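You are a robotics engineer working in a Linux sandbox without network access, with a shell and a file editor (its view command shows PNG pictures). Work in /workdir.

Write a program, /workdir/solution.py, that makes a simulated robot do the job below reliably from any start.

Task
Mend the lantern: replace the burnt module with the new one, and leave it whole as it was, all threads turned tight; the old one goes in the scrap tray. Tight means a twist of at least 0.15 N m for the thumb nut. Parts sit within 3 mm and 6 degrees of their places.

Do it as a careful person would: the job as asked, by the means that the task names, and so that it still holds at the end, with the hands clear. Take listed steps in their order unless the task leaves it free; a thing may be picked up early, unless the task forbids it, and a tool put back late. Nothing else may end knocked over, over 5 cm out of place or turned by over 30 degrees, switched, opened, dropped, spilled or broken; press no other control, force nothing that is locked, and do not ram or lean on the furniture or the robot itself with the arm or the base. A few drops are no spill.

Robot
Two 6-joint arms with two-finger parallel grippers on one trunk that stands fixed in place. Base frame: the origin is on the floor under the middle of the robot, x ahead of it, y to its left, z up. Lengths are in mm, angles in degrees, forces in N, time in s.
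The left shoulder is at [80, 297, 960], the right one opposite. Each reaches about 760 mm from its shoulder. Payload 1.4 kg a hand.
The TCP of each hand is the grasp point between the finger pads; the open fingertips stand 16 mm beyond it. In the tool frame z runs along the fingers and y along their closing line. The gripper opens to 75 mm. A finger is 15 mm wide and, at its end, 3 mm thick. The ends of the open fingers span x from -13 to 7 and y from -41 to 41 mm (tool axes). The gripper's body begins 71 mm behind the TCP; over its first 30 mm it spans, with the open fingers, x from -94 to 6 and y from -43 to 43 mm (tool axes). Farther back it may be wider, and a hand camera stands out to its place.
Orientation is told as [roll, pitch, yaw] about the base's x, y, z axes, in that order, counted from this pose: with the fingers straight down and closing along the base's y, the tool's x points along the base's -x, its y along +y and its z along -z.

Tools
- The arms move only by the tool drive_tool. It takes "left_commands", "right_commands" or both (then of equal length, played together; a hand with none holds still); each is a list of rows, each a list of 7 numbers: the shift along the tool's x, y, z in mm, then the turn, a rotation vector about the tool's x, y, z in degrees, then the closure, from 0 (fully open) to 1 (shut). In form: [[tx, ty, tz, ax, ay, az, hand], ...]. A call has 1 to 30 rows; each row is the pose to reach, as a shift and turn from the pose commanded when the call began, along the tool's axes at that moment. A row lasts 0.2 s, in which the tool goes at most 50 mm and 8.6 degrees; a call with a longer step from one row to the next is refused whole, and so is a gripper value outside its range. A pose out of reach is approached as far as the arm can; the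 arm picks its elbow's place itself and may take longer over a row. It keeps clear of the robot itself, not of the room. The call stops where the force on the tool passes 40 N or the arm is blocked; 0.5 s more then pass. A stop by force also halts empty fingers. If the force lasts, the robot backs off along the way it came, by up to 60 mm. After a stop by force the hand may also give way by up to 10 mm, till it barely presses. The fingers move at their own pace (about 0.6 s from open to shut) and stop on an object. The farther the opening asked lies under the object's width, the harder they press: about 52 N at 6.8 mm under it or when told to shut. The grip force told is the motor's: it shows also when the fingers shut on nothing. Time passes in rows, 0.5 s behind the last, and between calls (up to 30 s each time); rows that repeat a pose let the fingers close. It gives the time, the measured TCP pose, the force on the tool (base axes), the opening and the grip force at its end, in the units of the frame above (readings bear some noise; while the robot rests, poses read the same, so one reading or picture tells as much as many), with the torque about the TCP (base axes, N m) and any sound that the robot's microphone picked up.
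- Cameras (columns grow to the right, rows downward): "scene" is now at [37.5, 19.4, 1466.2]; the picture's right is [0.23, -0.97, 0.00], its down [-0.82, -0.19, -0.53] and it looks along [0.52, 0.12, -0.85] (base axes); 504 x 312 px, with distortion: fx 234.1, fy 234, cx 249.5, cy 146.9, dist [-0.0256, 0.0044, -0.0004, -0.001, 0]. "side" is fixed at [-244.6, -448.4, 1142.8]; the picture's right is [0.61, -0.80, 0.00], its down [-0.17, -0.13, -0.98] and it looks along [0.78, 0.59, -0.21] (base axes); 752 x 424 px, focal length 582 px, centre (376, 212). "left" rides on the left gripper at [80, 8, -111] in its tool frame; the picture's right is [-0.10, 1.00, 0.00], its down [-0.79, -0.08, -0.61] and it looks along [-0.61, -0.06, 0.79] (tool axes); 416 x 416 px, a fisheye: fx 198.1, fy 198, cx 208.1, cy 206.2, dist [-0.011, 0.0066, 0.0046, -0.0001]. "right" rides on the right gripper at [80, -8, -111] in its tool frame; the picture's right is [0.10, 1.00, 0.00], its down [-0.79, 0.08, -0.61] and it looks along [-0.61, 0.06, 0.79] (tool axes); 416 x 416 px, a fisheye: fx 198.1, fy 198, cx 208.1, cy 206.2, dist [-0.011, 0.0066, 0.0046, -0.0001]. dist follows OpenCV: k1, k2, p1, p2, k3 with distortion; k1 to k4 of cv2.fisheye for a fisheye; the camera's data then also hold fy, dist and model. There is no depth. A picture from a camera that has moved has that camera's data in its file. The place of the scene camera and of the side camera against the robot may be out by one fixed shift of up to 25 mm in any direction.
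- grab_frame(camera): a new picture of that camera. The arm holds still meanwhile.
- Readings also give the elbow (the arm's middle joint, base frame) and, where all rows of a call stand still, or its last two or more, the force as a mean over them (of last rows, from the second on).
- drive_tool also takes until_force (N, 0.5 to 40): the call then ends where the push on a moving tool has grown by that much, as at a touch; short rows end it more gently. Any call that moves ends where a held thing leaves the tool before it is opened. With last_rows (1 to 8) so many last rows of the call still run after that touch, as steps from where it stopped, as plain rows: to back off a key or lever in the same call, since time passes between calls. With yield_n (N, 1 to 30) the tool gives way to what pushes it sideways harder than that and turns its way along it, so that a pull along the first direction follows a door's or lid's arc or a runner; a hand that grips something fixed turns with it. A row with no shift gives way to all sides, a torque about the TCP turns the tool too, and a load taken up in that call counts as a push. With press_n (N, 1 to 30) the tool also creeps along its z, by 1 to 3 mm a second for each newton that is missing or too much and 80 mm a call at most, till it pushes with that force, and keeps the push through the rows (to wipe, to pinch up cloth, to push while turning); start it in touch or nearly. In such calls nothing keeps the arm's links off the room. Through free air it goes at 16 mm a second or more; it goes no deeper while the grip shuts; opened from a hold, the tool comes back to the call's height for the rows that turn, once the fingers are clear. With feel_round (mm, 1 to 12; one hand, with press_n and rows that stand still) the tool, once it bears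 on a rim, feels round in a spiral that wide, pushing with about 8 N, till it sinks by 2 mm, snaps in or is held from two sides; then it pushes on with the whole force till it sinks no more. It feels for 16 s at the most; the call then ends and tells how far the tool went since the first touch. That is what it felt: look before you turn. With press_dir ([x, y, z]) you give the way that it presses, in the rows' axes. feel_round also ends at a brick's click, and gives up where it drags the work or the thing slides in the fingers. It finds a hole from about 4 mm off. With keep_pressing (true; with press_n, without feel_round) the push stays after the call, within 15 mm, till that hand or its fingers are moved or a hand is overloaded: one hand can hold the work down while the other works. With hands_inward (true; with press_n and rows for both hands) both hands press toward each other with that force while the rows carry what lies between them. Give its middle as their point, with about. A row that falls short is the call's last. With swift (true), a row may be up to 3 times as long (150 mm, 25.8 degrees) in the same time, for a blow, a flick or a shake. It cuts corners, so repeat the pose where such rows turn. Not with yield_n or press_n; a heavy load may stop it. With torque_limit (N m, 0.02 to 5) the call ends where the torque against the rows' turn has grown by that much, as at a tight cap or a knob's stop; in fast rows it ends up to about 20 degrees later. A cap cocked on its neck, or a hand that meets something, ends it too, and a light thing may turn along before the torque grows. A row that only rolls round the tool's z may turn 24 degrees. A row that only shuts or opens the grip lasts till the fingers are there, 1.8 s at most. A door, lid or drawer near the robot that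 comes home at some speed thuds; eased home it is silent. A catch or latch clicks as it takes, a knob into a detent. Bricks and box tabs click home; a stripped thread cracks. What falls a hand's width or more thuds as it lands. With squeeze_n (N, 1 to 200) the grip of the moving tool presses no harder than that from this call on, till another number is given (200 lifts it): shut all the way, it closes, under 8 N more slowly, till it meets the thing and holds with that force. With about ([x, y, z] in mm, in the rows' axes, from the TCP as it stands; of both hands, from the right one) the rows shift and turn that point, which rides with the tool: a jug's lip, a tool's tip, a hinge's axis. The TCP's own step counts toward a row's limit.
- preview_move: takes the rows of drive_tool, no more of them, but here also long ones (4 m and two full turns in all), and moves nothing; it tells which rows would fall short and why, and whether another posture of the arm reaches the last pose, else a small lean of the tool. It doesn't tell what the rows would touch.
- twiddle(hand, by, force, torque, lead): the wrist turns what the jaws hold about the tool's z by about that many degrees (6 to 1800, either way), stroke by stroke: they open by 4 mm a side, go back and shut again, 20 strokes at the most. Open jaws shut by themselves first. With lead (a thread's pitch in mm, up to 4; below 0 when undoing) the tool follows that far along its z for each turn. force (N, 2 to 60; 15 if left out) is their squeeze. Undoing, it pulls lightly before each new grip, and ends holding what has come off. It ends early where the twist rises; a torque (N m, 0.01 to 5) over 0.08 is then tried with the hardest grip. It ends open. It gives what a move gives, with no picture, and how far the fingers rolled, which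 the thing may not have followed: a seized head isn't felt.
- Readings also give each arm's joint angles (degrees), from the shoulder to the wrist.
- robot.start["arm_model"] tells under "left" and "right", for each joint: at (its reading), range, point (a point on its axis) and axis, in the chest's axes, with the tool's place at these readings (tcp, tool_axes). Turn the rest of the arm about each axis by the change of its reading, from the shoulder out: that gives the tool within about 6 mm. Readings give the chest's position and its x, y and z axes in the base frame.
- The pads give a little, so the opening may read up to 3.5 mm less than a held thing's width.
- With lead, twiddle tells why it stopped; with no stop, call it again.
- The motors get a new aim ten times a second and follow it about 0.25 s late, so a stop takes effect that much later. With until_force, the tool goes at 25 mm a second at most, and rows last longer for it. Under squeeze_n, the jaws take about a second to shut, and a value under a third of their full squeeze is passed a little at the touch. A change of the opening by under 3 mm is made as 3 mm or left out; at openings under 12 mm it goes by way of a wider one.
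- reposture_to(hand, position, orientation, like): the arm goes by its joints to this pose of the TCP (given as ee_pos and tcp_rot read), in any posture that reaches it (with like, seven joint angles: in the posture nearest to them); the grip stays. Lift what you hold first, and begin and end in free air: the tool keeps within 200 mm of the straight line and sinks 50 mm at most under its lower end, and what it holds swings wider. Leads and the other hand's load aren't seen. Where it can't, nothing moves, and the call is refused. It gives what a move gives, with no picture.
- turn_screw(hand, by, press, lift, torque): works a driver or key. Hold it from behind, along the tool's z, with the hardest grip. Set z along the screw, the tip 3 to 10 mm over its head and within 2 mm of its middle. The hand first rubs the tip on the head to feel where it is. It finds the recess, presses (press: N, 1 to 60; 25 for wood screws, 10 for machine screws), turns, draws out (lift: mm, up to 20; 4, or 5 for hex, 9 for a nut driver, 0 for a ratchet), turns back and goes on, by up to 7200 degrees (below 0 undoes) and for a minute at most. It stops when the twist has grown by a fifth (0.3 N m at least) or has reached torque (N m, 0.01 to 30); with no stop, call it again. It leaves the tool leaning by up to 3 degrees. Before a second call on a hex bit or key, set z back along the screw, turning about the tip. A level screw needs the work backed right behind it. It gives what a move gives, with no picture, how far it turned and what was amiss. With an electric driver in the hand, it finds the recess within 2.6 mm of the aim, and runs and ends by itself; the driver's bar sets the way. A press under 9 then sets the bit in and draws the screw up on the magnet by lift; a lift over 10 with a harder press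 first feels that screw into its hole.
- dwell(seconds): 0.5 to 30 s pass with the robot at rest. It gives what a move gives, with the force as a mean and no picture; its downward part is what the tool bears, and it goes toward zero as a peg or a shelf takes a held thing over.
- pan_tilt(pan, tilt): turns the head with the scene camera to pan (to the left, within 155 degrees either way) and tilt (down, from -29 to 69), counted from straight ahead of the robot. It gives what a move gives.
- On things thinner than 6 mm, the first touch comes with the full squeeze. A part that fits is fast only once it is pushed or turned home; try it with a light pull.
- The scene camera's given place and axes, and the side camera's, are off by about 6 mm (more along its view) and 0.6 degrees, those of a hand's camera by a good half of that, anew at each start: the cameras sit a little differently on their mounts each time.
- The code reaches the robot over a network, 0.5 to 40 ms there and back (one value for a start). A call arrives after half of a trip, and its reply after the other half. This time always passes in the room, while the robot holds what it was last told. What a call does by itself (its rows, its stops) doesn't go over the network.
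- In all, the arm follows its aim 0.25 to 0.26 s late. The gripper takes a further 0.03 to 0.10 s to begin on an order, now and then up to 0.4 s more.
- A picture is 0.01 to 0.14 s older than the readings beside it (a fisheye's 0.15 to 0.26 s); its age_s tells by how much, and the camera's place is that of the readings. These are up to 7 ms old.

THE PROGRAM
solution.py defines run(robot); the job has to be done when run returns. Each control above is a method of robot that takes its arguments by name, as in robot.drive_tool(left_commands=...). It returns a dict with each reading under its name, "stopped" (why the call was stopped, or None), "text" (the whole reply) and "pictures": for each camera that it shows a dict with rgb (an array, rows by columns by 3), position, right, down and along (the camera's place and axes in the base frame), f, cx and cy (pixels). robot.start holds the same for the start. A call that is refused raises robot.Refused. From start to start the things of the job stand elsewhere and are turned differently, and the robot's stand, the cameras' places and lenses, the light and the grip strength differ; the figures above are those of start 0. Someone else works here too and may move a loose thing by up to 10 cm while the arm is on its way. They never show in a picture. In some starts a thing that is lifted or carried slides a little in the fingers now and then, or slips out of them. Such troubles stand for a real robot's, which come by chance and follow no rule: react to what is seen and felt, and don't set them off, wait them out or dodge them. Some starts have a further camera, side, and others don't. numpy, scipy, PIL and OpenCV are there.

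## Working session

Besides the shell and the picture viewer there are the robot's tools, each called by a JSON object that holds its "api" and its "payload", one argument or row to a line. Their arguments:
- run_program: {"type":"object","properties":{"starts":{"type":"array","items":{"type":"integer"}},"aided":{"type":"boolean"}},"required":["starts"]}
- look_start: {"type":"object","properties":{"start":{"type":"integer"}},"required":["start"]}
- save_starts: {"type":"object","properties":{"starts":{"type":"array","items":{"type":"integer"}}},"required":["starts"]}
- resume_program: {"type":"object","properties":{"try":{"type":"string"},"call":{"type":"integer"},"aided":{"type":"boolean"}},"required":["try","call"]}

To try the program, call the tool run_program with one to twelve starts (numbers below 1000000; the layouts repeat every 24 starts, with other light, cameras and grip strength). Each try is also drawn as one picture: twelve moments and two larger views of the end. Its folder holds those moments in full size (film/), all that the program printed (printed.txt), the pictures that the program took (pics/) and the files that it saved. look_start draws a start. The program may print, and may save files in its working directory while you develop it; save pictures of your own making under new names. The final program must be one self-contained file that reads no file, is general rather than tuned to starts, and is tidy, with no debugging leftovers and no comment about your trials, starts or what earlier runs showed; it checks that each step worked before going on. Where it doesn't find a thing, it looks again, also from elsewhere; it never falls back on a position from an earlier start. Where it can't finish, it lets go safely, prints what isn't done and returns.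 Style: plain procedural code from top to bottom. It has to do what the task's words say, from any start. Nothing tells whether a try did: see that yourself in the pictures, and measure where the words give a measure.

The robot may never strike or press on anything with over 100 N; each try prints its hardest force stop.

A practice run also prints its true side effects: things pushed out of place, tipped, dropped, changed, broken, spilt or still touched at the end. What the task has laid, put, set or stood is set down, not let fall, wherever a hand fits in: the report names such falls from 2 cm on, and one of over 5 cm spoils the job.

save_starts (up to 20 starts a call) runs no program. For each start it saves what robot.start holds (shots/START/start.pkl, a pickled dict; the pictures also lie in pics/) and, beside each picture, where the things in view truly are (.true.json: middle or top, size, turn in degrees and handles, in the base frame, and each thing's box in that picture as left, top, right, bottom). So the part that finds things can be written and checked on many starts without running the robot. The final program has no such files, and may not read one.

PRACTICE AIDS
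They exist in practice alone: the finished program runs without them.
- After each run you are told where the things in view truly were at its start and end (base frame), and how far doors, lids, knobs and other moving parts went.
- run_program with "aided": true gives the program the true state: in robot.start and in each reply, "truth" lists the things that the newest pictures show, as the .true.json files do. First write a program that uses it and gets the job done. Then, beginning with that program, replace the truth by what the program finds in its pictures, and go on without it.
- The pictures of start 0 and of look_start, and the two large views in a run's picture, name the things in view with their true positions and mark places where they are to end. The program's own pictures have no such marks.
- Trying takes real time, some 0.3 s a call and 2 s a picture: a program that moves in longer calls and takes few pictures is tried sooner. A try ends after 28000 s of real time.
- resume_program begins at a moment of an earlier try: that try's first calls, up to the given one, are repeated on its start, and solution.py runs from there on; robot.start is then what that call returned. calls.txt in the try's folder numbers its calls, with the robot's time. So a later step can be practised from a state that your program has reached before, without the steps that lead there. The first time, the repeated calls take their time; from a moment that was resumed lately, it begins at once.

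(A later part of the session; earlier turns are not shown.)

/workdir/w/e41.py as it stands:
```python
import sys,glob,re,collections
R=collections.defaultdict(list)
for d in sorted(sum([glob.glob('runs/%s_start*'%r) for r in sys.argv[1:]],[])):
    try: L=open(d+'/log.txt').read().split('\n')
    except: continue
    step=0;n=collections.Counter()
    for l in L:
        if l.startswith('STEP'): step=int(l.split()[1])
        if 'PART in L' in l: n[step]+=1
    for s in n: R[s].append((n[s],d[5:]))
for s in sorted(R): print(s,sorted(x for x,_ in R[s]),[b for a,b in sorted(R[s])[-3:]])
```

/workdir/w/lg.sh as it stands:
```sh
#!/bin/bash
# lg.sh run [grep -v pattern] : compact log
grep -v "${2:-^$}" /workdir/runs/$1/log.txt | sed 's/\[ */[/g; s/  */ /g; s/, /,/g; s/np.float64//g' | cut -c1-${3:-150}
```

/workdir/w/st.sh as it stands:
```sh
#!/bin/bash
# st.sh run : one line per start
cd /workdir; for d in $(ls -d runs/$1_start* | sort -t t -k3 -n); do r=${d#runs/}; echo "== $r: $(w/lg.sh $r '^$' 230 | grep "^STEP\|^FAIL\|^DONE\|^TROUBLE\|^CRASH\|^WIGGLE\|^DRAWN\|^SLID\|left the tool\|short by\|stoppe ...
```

```bash
cd /workdir; cmp solution.py w/final_v5.py && echo v5; w/st.sh 075 | cut -c1-420; python3 w/e41.py 075; w/lg.sh 075_start100 '^$' 230 | sed -n '/^STEP 11/,$p' | grep -v DROOP | cut -c1-230 | head -70
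```

```text
v5
== 075_start45: 1:42 2:39 3:112 4:100 5:18 6:19 7:18 8:52 9:29 10:22 11:29 12:[slid hood]25 13:93 14:99 15:127 16:117 17:<DONE 996.4 []> 
== 075_start46: 1:33 2:29 3:113 4:102 5:20 6:20 7:22 8:22 9:26 10:28 11:25 12:w31 13:96 14:97 15:149 16:146 17:<DONE 993.5 []> 
== 075_start47: 1:37 2:36 3:107 4:103 5:23 6:27 7:23 8:24 9:28 10:27 11:32 12:33 13:103 14:99 15:131 16:128 17:<DONE 1002.0 []> 
== 075_start65: 1:54 2:37 3:114 4:101 5:23 6:24 7:24 8:53 9:34 10:27 11:29 12:30 13:96 14:95 15:121 16:133 17:<DONE 1032.8 []> 
== 075_start70: 1:32 2:29 3:112 4:<132 ['stopped in row 18 (left hand): the held thing left the tool; the com> <TROUBLE Trouble('the thumb nut slipped out of the fingers') [('remove',1676),('park',1255),('set_down',1239),('travel',857),('check_load',868)]> 101 5:21 6:20 7:19 8:22 9:26 10:27 11:25 12:26 13:111 14:94 15:134 16:137 17:<DONE 971.0 []> 
== 075_start100: 1:62 2:34 3:112 4:101 5:23 6:20 7:19 8:20 9:41 10:28 11:<285 ['left hand out of reach,approached as far as the arm can: row 21 (row> <TROUBLE Refused('it found no way there; nothing moved') [('refit',1403),('fetch',1278),('pick_up',1223),('grasp',1198),('in_sight',1188),('locate',1074),('views',1049),('travel',856),('follow',319),('steer',313),('send',268),('com> <290 ['right hand out of reach,approa
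== 075_start106: 1:43 2:36 3:112 4:102 5:22 6:23 7:20 8:47 9:31 10:26 11:[slid globe][slid globe]w[slid globe][slid globe][slid globe][slid globe][slid globe][slid globe][slid globe][slid globe]w[slid globe][slid globe]w<TROUBLE Trouble('the globe did not go in') [('refit',1409),('put_in',1388)]> <363 ['stopped in row 9 (left hand): the held thing left the tool; the comm> <TROUBLE Trouble('the globe slipped out of th
== 075_start300: 1:44 2:36 3:114 4:104 5:20 6:20 7:21 8:48 9:32 10:30 11:33 12:26 13:97 14:98 15:120 16:134 17:<DONE 1016.5 []> 
9 [5, 5, 5, 5, 5, 5, 6, 11] ['075_start70', '075_start47', '075_start100']
10 [5, 5, 5, 5, 5, 5, 5, 5] ['075_start47', '075_start65', '075_start70']
11 [5, 5, 5, 5, 5, 5, 38] ['075_start65', '075_start70', '075_start106']
12 [5, 5, 5, 5, 6, 6, 9] ['075_start46', '075_start47', '075_start106']
13 [5, 5, 5, 5, 5, 12, 24] ['075_start65', '075_start70', '075_start106']
14 [5, 5, 5, 5, 5, 5, 5] ['075_start47', '075_start65', '075_start70']
STEP 11 refit ['globe'] t 463.9
 GRIP globe left 0.0 (array([0.,0.,54.]),-180,0)
 . 263 t 469.1 23 l [256.2 41.7 856.4] -86.7 F [1.6,-1.9,0.0] [0.04,-0.02,0.02] o 75.0 0.1 
 SEE 264 globe rms 0.0 sup 0 / 125 dq [0. 0. 0. 0. 0. 0.] dW [0. 0. 0.] -> [257.2 43.4] 93.2
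 SEARCH globe [(0.34,array([221.,-19.]),0.08)]
 SEE 264 globe rms 0.39 sup 25 / 100 dq [-0. 0.14 0.08 0.04 0.01 0. ] dW [2.74 2.22 -1.23] -> [218.4 -16.5] 91.9
 . 265 t 475.9 30 l [225.8 477.7 1014.6] 45.3 F [-1.0,-1.8,-3.4] [0.07,0.01,0.0] o 75.0 0.1 
 . 266 t 476.9 2 l [213.7 483.8 1020.3] 50.1 F [1.3,-0.3,-1.8] [0.01,0.02,-0.03] o 75.0 0.0 
 SEARCH globe []
 SEARCH globe [(0.24,array([440.,497.]),0.15)]
 . 271 t 482.2 10 l [439.3 495.3 875.7] 27.1 F [-3.2,-1.4,-0.4] [0.03,0.02,0.05] o 75.0 0.1 
 SEARCH globe []
 . 273 t 484.9 10 l [213.4 483.5 1021. ] 49.9 F [1.3,2.0,1.9] [0.01,-0.02,-0.06] o 75.0 0.1 
 SEARCH globe [(0.23,array([554.,197.]),0.11)]
 . 276 t 490.8 17 l [539.6 197.6 874.3] -12.3 F [-5.8,1.5,-0.9] [-0.01,-0.03,-0.02] o 75.0 0.2 
 SEARCH globe []
 . 278 t 493.6 11 l [394.4 458. 960. ] 25.1 F [4.0,2.0,1.1] [0.01,-0.02,-0.03] o 75.0 0.1 
 SEARCH globe []
 . 280 t 496.2 9 l [416.9 200.9 958.2] -15.1 F [1.2,-0.8,1.6] [0.01,0.01,-0.02] o 75.0 0.2 
 SEARCH globe [(0.32,array([202.,-36.]),0.07)]
 . 282 t 499.8 13 l [211.2 484.3 1021.9] 49.7 F [3.5,2.8,2.4] [0.04,0.09,0.03] o 75.0 0.1 
 . 283 t 505.7 27 r [182.1 -73.6 943.1] 62.4 F [0.3,-0.5,0.6] [0.01,0.02,0.01] o 75.0 0.1 
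 SEARCH globe [(0.61,array([225.,-47.]),0.08)]
 SEE 284 globe rms 0.26 sup 33 / 86 dq [-0.01 0.04 0.27 0.05 -0.01 -0.02] dW [3.32 3.86 0.04] -> [221.7 -50.5] 180.0
 . 285 t 510.7 22 l [293.8 19.6 963.6] -50.3 F [-0.6,6.1,-0.5] [-0.15,0.17,0.08] o 74.6 0.0 ['left hand out of reach,approached as far as the arm can: row 21 (row 21: the arm would meet the other arm; short by 24.0 mm and 4.0 degr
TROUBLE Refused('it found no way there; nothing moved') [('refit',1403),('fetch',1278),('pick_up',1223),('grasp',1198),('in_sight',1188),('locate',1074),('views',1049),('travel',856),('follow',319),('steer',313),('send',268),('com
 NOW n base 380,144,804 -104 t0 f740; module 380,144,812 76 t0 f792; lector 379,143,811 -105 t0 f803; globe 211,-39,772 -87 t0 f740; n hood 370,362,756 -23 t0 f740; mb nut 331,284,747 25 t0 f740; mb nut 430,267,747 6 t0 f740; modu
 . 286 t 511.9 3 l [293.8 19.6 963.5] -50.3 F [0.9,4.3,0.3] [-0.17,0.1,0.0] o 74.8 0.2 
 . 287 t 512.8 2 l [293.9 19.5 963.6] -50.4 F [-0.5,5.5,-1.4] [-0.15,0.1,0.02] o 74.8 0.0 
 . 288 t 513.9 3 r [176.5 -81.1 944.4] 62.4 F [-0.3,-1.2,0.8] [0.13,-0.11,-0.02] o 75.0 0.0 
 . 289 t 514.9 2 r [174.4 -84.3 945.4] 62.5 F [-0.8,-1.5,0.4] [0.15,-0.08,0.0] o 75.0 0.1 
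 . 290 t 515.9 27 r [187.6 -95.4 948.3] 58.8 F [-1.7,-1.8,-3.2] [0.03,-0.02,0.02] o 75.0 0.0 ['right hand out of reach,approached as far as the arm can: row 2 (row 2: the arm would meet the other arm; short by 18.0 mm and 4.0 degr
TROUBLE Refused('it found no way there; nothing moved') [('seek_dropped',1701),('inspect',1055),('rest',875),('travel',856),('follow',319),('steer',313),('send',268),('command_anew',276),('call',67),('_answer',53)]
 NOW n base 380,144,804 -104 t0 f740; module 380,144,812 76 t0 f792; lector 379,143,811 -105 t0 f803; globe 211,-39,772 -87 t0 f740; n hood 370,362,756 -23 t0 f740; mb nut 331,284,747 25 t0 f740; mb nut 430,267,747 6 t0 f740; modu
 . 291 t 517.0 3 l [291. 16.4 963.5] -51.0 F [-1.1,3.4,-0.3] [-0.01,-0.01,-0.01] o 75.0 0.0 
 . 292 t 517.8 2 l [291. 16.3 963.5] -51.0 F [-1.4,3.9,-0.5] [-0.06,0.05,0.03] o 75.0 0.1 ['left hand out of reach,approached as far as the arm can: row 1 (row 1: the arm would meet the other arm; short by 5.0 mm and 1.0 degrees)'
TROUBLE Refused('it found no way there; nothing moved') [('free_hands',1721),('rise_to',1164),('rise',1159),('move',353),('follow',319),('steer',313),('send',268),('command_anew',276),('call',67),('_answer',53)]
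 NOW n base 380,144,804 -104 t0 f740; module 380,144,812 76 t0 f792; lector 379,143,811 -105 t0 f803; globe 211,-39,772 -87 t0 f740; n hood 370,362,756 -23 t0 f740; mb nut 331,284,747 25 t0 f740; mb nut 430,267,747 6 t0 f740; modu
 . 293 t 518.9 3 l [291. 16.3 963.5] -51.0 F [-1.8,2.9,0.4] [-0.07,0.0,-0.02] o 75.0 0.0 
 . 294 t 519.9 2 l [290.6 15.9 963.7] -51.0 F [0.2,3.2,0.1] [-0.07,0.06,0.02] o 75.0 0.1 
 . 295 t 521.0 3 r [187.3 -96.2 948.9] 58.7 F [-0.4,0.0,-1.6] [0.02,-0.03,0.02] o 75.0 0.0 
 . 296 t 521.9 2 r [187.1 -96.3 949.2] 58.8 F [-0.2,0.3,-1.1] [0.02,0.0,0.02] o 75.0 0.1 
 . 297 t 522.7 26 r [189.2 -99.8 950.4] 57.8 F [-0.8,1.3,-1.5] [0.09,-0.07,0.03] o 75.0 0.0 ['right hand out of reach,approached as far as the arm can: row 1 (row 1: the arm would meet the other arm; short by 15.0 mm and 3.0 degre
TROUBLE Refused('it found no way there; nothing moved') [('seek_dropped',1701),('inspect',1055),('rest',875),('travel',856),('follow',319),('steer',313),('send',268),('command_anew',276),('call',67),('_answer',53)]
 NOW n base 380,144,804 -104 t0 f740; module 380,144,812 76 t0 f792; lector 379,143,811 -105 t0 f803; globe 211,-39,772 -87 t0 f740; n hood 370,362,756 -23 t0 f740; mb nut 331,284,747 25 t0 f740; mb nut 430,267,747 6 t0 f740; modu
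 . 298 t 523.9 3 l [291. 15.4 963.6] -51.1 F [-0.3,2.6,0.4] [-0.06,0.01,0.03] o 75.0 0.1 
 . 299 t 524.8 2 l [290.9 15.1 963.2] -51.1 F [-0.1,3.2,0.2] [-0.03,0.08,-0.01] o 75.0 0.3 
 . 300 t 525.9 3 r [189.3 -99.8 950.6] 57.8 F [-1.2,-0.3,-2.9] [0.12,-0.12,0.04] o 75.0 0.0 
 . 301 t 526.9 2 r [189.4 -99.7 950.6] 57.8 F [-1.3,-0.1,-1.8] [0.08,-0.12,0.01] o 75.0 0.1 
 . 302 t 531.4 20 l [211.3 481. 1018.1] 49.3 F [1.4,1.1,1.0] [0.06,0.0,-0.01] o 75.0 0.0 
 . 303 t 537.2 26 r [211.4 -483.5 1016.4] -51.5 F [-0.9,1.5,-0.4] [-0.03,0.01,-0.07] o 75.0 0.0 
FAIL 537.2 ['the globe is not in its place','the hood is not in its place','the thumb nut is not in its place','the thumb nut is not in its place','the lantern is not back where it stood']
```

```bash
cd /workdir; ls; ls w | head -100; wc -l src/*; cmp solution.py w/final_v5.py && echo same
```

```text
__pycache__
pics
runs
shots
solution.py
src
start0
w
__pycache__
a.png
an14.py
b.png
c.png
cal1.pkl
cal1.py
cal2.py
cal3.py
cal4.py
cal5.py
cal6.py
cal7.py
chk.py
d.png
dev.py
dump.py
e.png
e1.py
e10.py
e11.py
e12.py
e13.py
e14.py
e15.py
e16.py
e17.py
e18.py
e19.py
e2.py
e20.py
e21.py
e22.py
e23.py
e24.py
e25.py
e27.py
e3.py
e30.py
e31.py
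e32.py
e33.py
e34.py
e35.py
e36.py
e37.py
e4.py
e40.py
e41.py
e42.py
e43.py
e44.py
e45.py
e5.py
e6.py
e7.py
e8.py
e9.py
e_tw.py
e_tw2.py
ed.py
ehead.py
ex.py
f.png
final.sh
final_v1.py
final_v2.py
final_v3.py
final_v4.py
final_v5.py
full.py
full1.py
ins.sh
kin0.py
km.py
lg.sh
lib.py
lint.py
map.py
mf.sh
mk.sh
mkx.sh
mont.py
o_393.png
o_397.png
o_446.png
o_474.png
o_478.png
o_480.png
off.py
p48.png
p56.png
p58.png
p60.png
p65.png
p75.png
sl.py
src_039
src_old
src_v2
   72 src/0_head.py
   84 src/a_geo.py
  223 src/b_arm.py
  210 src/c_cam.py
  203 src/d_see.py
  338 src/e_plan.py
  318 src/f_handle.py
  209 src/g_nuts.py
  126 src/h_main.py
 1783 total
same
```

```bash
cd /workdir; cat src/0_head.py src/a_geo.py src/b_arm.py
```

```text
"""Mends the lantern.

The head's camera finds the lantern, the new module and the scrap tray. The lantern is carried to where both arms
reach it. One arm, the worker, takes off the thumb nuts, the hood, the globe and the reflector and stands them on the
bench, stands the burnt module in the tray, and builds the lantern up again round the new module. The other arm, the
helper, holds the lantern while the nuts are turned tight. Then the lantern goes back to where it stood.

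The arms are soft and their readings a few millimetres out, so each grip and each fit is steered by the hand's camera:
outlines of the things are fitted to the picture, which corrects the thing's place and the arm's joint offsets together.

Lengths are in mm and angles in degrees; a pose is a 4 x 4 matrix.
"""
from itertools import chain

import cv2
import numpy as np
from scipy.spatial.transform import Rotation

# The bench: its height, the grid on which it is mapped, and what the hands keep away from.
BENCH = 740.0
CELL = 4.0
GRID = np.dstack(np.meshgrid(np.arange(100, 900, CELL), np.arange(-700, 700, CELL), indexing="ij"))
CLUTTER_RANGE, CLUTTER_HEIGHT = 100.0, 120.0
PLATE_FRONT, PLATE_TOP = 160.0, 865.0

# The arm: its six moving joints, how far each trails its command, and how far each yields (degrees per N m).
FINGERS_DOWN = np.diag([-1.0, 1.0, -1.0])
JOINTS = [0, 1, 3, 4, 5, 6]
JOINT_FRICTION = np.array([0.2, 0.7, 0.48, 0.38, 0.45, 0.4])
GEAR_PLAY = np.array([0.17, 0, 0, 0, 0.1, 0.25])
WIND_UP = np.array([1.0, -1.5, -1.2, 1.5, 2.0, 2.0])
COMPLIANCE = np.array([0.7, 0.7, 0.7, 5.0, 5.0, 5.0])
WRIST_TIPPING, STRAIGHTEST_ELBOW = -0.5, 33.0

# The gripper, in the tool's frame: its outline in its own camera, points on its outside, and its line of sight.
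FULL_OPENING, SQUEEZE = 75.0, 5.0
FINGER = np.array([(-34.8, 1.2, -17.9), (-18.6, 0.1, 0.5), (-9.1, 0.1, 11.4), (-4.7, 0.0, 15.4), (4.5, 0.25, 16.0),
                   (5.5, 2.7, 15.9), (5.4, 7.65, -11.25), (5.2, 19.4, -38.7), (5.75, 23.55, -50.3)])
GRIPPER_EDGE = np.array([(5, y, -58) for y in range(-60, 61, 20)]
                        + [(5, 90, -110), (60, 60, -200), (60, -60, -200), (5, -90, -110)], float)
FINGER_HULL = np.array([(0, 2, 16), (5, 8, -11), (5, 23, -50), (-18, 2, 0), (-35, 4, -18), (-55, 6, -32),
                        (-70, 10, -50), (-35, 16, -50)], float)
HAND_HULL = np.array([(x, y, -71) for x in (-94, -60, -27, 6) for y in (15, 45)] + [(x, 22, -85) for x in (40, 75, 105)]
                     + [(x, 40, z) for x in (-90, 10) for z in (-130, -190)] + [(100, 22, -130)], float)
SIGHT_LINE = np.array([(24, 0, -33), (44, 0, -61)], float)

# The lantern and the tray.
RODS = (-47.0, 47.0)
LANTERN_WEIGHT = 8.3
PITCH, THREAD_FOOT, THREAD_TOP, THREAD_TURNS = 1.0, 116.0, 122.0, 6.0
TRAY_FLOOR = 4.0

# The way of working: leans of the tool, heights of passing, tolerances, the wrist's strokes, and twists in N m.
MODULE_LEAN, HOLDING_LEAN, ANY_TURN = 20.0, 62.0, 20
HEADWAY, OVER_RODS = 60.0, 146.0
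GLASS_DOUBT, SEATED = 3.2, 3.3
TRIAL_TURNS = (0, 0, 3.5, -3.5, 0, 3.5, -3.5, 7, -7)
SWING, HELD_SWING = 106.0, 38.0
BEARING_TWIST, STOP_TWIST, TIGHT_TWIST = 0.17, 0.46, 0.66


class Box:
    """A plain record."""

    def __init__(self, **fields):
        vars(self).update(fields)


class Trouble(Exception):
    """The job cannot go on as planned."""


# ---------------------------------------------------------------- geometry

def turn(vector):
    """Rotation matrix of a rotation vector in degrees."""
    return cv2.Rodrigues(np.radians(np.asarray(vector, float)))[0]


def turn_of(matrix):
    return Rotation.from_matrix(matrix).as_rotvec(degrees=True)


def pose(place=(0, 0, 0), axes=None):
    T = np.eye(4)
    T[:3, 3] = place
    if axes is not None:
        T[:3, :3] = axes
    return T


def upright(x, y, z, yaw=0.0):
    return pose([x, y, z], turn([0, 0, yaw]))


def raised(T, height):
    return pose([0, 0, height]) @ T


def inv(T):
    return pose(-T[:3, :3].T @ T[:3, 3], T[:3, :3].T)


def put(T, points):
    return np.asarray(points, float) @ T[:3, :3].T + T[:3, 3]


def squared(matrix):
    u, _, v = np.linalg.svd(matrix)
    return u @ v


def wrap(angle, period=360.0):
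    return (angle + period / 2) % period - period / 2


def bearing(vector):
    return float(np.degrees(np.arctan2(vector[1], vector[0])))


def yaw_of(T):
    return bearing(T[:2, 0])


def tool_pose(place, yaw, lean=0.0):
    """The tool pointing down, its fingertips leaning forward by lean."""
    return pose(place, turn([0, 0, yaw]) @ turn([0, -lean, 0]) @ FINGERS_DOWN)


def tool_yaw(T):
    return wrap(bearing(T[:2, 1]) - 90)


def between(A, B, share):
    return pose(A[:3, 3] + share * (B[:3, 3] - A[:3, 3]),
                turn(share * turn_of(B[:3, :3] @ A[:3, :3].T)) @ A[:3, :3])


def ramp(value, zero, one):
    return np.clip((value - zero) / (one - zero), 0, 1).astype(np.float32)


def prism(rings, at=(0, 0)):
    """Corner points of a convex solid, from rings of (z, half length, half width, corner radius)."""
    angle = np.radians(np.concatenate([np.linspace(0, 90, 10) + 90 * i for i in range(4)]))
    sx, sy = np.repeat([1, -1, -1, 1], 10), np.repeat([1, 1, -1, -1], 10)
    return np.vstack([np.column_stack([at[0] + sx * (a - r) + r * np.cos(angle),
                                       at[1] + sy * (b - r) + r * np.sin(angle), np.full(40, z)])
                      for z, a, b, r in rings])


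def lathe(rings, at=(0, 0)):
    """Corner points of a convex round solid, from rings of (z, radius)."""
    return prism([(z, r, r, r) for z, r in rings], at)


# ---------------------------------------------------------------- the arm

def make_arm(job, side):
    model = job.robot.start["arm_model"][side]
    chest = np.array(job.reading["chest position"], float)
    axes = np.array(model["axis"], float)[JOINTS]
    raw = job.robot.start["pictures"][side]
    arm = Box(side=side, axes=axes / np.linalg.norm(axes, axis=1)[:, None],
              points=np.array(model["point"], float)[JOINTS] + chest,
              at=np.array(model["at"], float)[JOINTS], limits=np.array(model["range"], float)[JOINTS],
              home=pose(model["tcp"] + chest, squared(np.array(model["tool_axes"], float).T)),
              offset=np.zeros(6), sense=np.zeros(6), trim=np.zeros(6), closure=0.0, weight=0.0, resting=False,
              travel=np.zeros(6), load=None, watched=None, mounted=0, spread=np.diag([1.2] * 6 + [1.0] * 3) ** 2)
    arm.limits[2, 0] = STRAIGHTEST_ELBOW
    arm.mount = inv(read_pose(job, arm)) @ camera_place(raw)
    arm.command = forward(arm, joints(job, arm))
    return arm


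def read_pose(job, arm):
    angles = Rotation.from_euler("xyz", job.reading[arm.side + "_tcp_rot"], degrees=True)
    return pose(job.reading[arm.side + "_ee_pos"], angles.as_matrix() @ FINGERS_DOWN)


def joints(job, arm):
    """The joint readings, refined by the finer reading of the tool's place."""
    coarse = np.array(job.reading[arm.side + "_joint angles"], float)[JOINTS]
    T, jacobian = forward(arm, coarse, True)
    miss = read_pose(job, arm)[:3, 3] - T[:3, 3]
    lever = np.radians(jacobian[:3])
    return coarse + np.linalg.solve(lever.T @ lever + 10 * np.eye(6), lever.T @ miss)


def opening(job, arm):
    return float(job.reading[arm.side + "_opening"])


def forward(arm, q, with_jacobian=False):
    T, axes, points = np.eye(4), [], []
    for axis, point, angle in zip(arm.axes, arm.points, q - arm.at):
        axes.append(T[:3, :3] @ axis)
        points.append(put(T, point))
        R = turn(axis * angle)
        T = T @ pose(point - R @ point, R)
    T = T @ arm.home
    if with_jacobian:
        return T, np.vstack([np.cross(axes, T[:3, 3] - np.array(points)).T, np.transpose(axes)])
    return T


def inverse(arm, T, seed=None):
    """Joint angles for a tool pose, or None if there are none."""
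    if seed is None:
        way = outward(arm, T[:3, 3])
        seed = [way * arm.axes[0, 2], 40, 75, 65, 90, -wrap(tool_yaw(T) - way) * arm.axes[0, 2]]
    q = np.array(seed, float)
    for _ in range(25):
        now, jacobian = forward(arm, q, True)
        miss = np.r_[T[:3, 3] - now[:3, 3], cv2.Rodrigues(T[:3, :3] @ now[:3, :3].T)[0][:, 0]]
        step = np.degrees(np.linalg.lstsq(jacobian, miss, rcond=None)[0])
        q += step * min(1, 20 / (np.abs(step).max() + 1e-9))
        if np.abs(step).max() < 0.02:
            return q
    return None


def headroom(arm, q):
    """How many degrees the joints stay inside their ranges."""
    return min((q - arm.limits[:, 0]).min(), (arm.limits[:, 1] - q).min())


def reaches(arm, T, margin=3.0):
    q = inverse(arm, T)
    return q is not None and headroom(arm, q - arm.offset) > margin


def slack(q, sense):
    """What the gears' play adds to the joint readings: some links trail their motors, and the wrist tips over."""
    play = -sense * GEAR_PLAY
    play[4] = WRIST_TIPPING * (0.7 * np.tanh(q[5] / 15) + 0.3 * np.sin(np.radians(q[5])))
    return play


def true_joints(job, arm):
    q = joints(job, arm)
    return q + arm.offset + slack(q, arm.sense)


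def true_pose(job, arm):
    return forward(arm, true_joints(job, arm))


def send(job, arm, poses, width=None, **options):
    """Drives through commanded poses; returns False if the robot cut the move short."""
    steps, last, limit = [], arm.command, 3 if options.get("swift") else 1
    arm.closure = arm.closure if width is None else float(1 - width / FULL_OPENING)
    for T in poses:
        gap = inv(last) @ T
        count = int(max(np.linalg.norm(gap[:3, 3]) / 49, np.linalg.norm(turn_of(gap[:3, :3])) / 8.5) / limit) + 1
        steps += [between(last, T, (i + 1) / count) for i in range(count)]
        last = T
    for first in range(0, len(steps), 30):
        chunk, origin = steps[first:first + 30], inv(arm.command)
        rows = [[*(origin @ T)[:3, 3].tolist(), *turn_of((origin @ T)[:3, :3]).tolist(), arm.closure] for T in chunk]
        job.reading = job.robot.drive_tool(**{arm.side + "_commands": rows}, **options)
        arm.command = chunk[-1]
        trace(job, arm, rows)  #dbg
        if job.reading["stopped"]:
            arm.command = forward(arm, joints(job, arm))
            return False
        if "short by" in job.reading["text"]:
            command_anew(job, arm)
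            return False
    return True


def command_anew(job, arm):
    """Makes the pose at which the tool stands the commanded one, after the robot has fallen short of another."""
    arm.command = forward(arm, joints(job, arm))
    job.reading = job.robot.reposture_to(hand=arm.side, position=job.reading[arm.side + "_ee_pos"],
                                         orientation=job.reading[arm.side + "_tcp_rot"],
                                         like=job.reading[arm.side + "_joint angles"])
    trace(job, arm, [])  #dbg


def solve(arm, path, seed):
    """Joint angles along a path of tool poses; a pose that lies too far out is drawn in toward the shoulder."""
    angles = []
    for T in path:
        inward = -turn([0, 0, outward(arm, T[:3, 3])])[:, 0]
        tries = (inverse(arm, pose(short * inward) @ T, seed) for short in range(0, 130, 6))
        seed = next((q for q in tries if q is not None and headroom(arm, q - arm.offset) > -3), None)
        if seed is None:
            raise Trouble("a pose is out of the arm's reach")
        if np.linalg.norm((forward(arm, seed) - T)[:3, 3]) > 1: say('DRAWN IN', (forward(arm, seed) - T)[:3, 3], T[:3, 3])  #dbg
        angles.append(seed)
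    return angles


def steer(job, arm, angles, width=None, weight=None, **options):
    """Takes the true joints through these angles, leading each by what friction and the load's weight hold it back.

    width is the fingers' opening; weight is what the hand is to bear at the end.
    """
    last = true_joints(job, arm)
    lead, sense, poses = np.zeros(6), arm.sense, []
    weights = np.linspace(arm.weight, arm.weight if weight is None else weight, len(angles) + 1)[1:]
    for q, arm.weight in zip(angles, weights):
        moves = np.abs(q - last) > 0.04
        lead, sense = np.where(moves, np.sign(q - last), lead), np.where(moves, np.sign(q - last), sense)
        arm.travel += np.abs(q - last) * moves
        last = np.where(moves, q, last)
        droop = arm.weight * COMPLIANCE * forward(arm, q, True)[1][2] / 1000
        q = q - arm.offset - slack(q, sense) + lead * JOINT_FRICTION + droop
        poses.append(forward(arm, np.clip(q, *(arm.limits.T + [[0.3], [-0.3]]))))
    arm.sense, arm.resting = sense, False
    whole = send(job, arm, poses, width, **options)
    if arm.weight: say('   DROOP', arm.weight, angles[-1] - true_joints(job, arm), 'lev', forward(arm, angles[-1], True)[1][2].round(), 'miss', (true_pose(job, arm) - forward(arm, angles[-1]))[:3, 3])  #dbg
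    return whole


def follow(job, arm, path, width=None, **options):
    return steer(job, arm, solve(arm, path, true_joints(job, arm)), width, **options)


def outward(arm, place):
    """The yaw of the tool at which the wrist's roll is in the middle of its range."""
    return bearing(np.asarray(place)[:2] - arm.points[0, :2])


def radius_of(arm, place):
    return np.linalg.norm(np.asarray(place)[..., :2] - arm.points[0, :2], axis=-1)


def round_shoulder(arm, way, radius, height):
    return put(upright(*arm.points[0, :2], 0, way), [radius, 0, height])


def roll_of(arm, T):
    return wrap(tool_yaw(T) - outward(arm, T[:3, 3]))


def line(arm, A, B, step=35.0):
    """Poses from A to B, curving round the shoulder, with the wrist rolling the way that its range allows."""
    a, b = (np.array([outward(arm, T[:3, 3]), radius_of(arm, T[:3, 3]), T[2, 3], roll_of(arm, T)]) for T in (A, B))
    first, last = (pose(axes=turn([0, 0, -tool_yaw(T)]) @ T[:3, :3]) for T in (A, B))
    angle = np.hypot((b - a)[0] + (b - a)[3], np.linalg.norm(turn_of((last @ first.T)[:3, :3])))
    count = int(max(np.linalg.norm(B[:3, 3] - A[:3, 3]) / step, angle / 7.5)) + 1
    path = []
    for share in np.arange(1, count + 1) / count:
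        way, radius, height, roll = a + share * (b - a)
        path.append(upright(*round_shoulder(arm, way, radius, height), way + roll) @ between(first, last, share))
    return path


def move(job, arm, T, width=None, step=35.0):
    return follow(job, arm, line(arm, true_pose(job, arm), T, step) + [T], width)


def lower(job, arm, T, press=0.0):
    """Comes down to a pose with every joint arriving from the same side each time, so that the tool lands alike.

    press is how far it then goes on, or tries to.
    """
    down = line(arm, true_pose(job, arm), raised(T, 9), 20)
    beyond = [raised(T, -depth) for depth in np.linspace(0, press, int(np.ceil(press / 2.5)) + 1)]
    angles = solve(arm, down + beyond, true_joints(job, arm))
    down, beyond = angles[:len(down)], angles[len(down):]
    levers = forward(arm, beyond[0], True)[1][:3]
    wind = WIND_UP * [1, 1, 1, 1, -np.sign(levers[:, 0] @ levers[:, 4]), 1]
    above = down[-1] - beyond[0]
    wind = np.sign(wind) * np.maximum(np.abs(wind), np.sign(wind) * above)
    angles = [q + wind - above for q in down] + [beyond[0] + wind * share for share in (1, 0.75, 0.5, 0.25)] + beyond
    whole = steer(job, arm, [q + arm.trim for q in angles + angles[-1:]])
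    if whole and not press:
        arm.trim = np.clip(arm.trim + 0.5 * np.clip(beyond[0] - true_joints(job, arm), -0.5, 0.5), -1, 1)
    return whole


def set_grip(job, arm, width):
    return send(job, arm, [arm.command] * 3, width)
```

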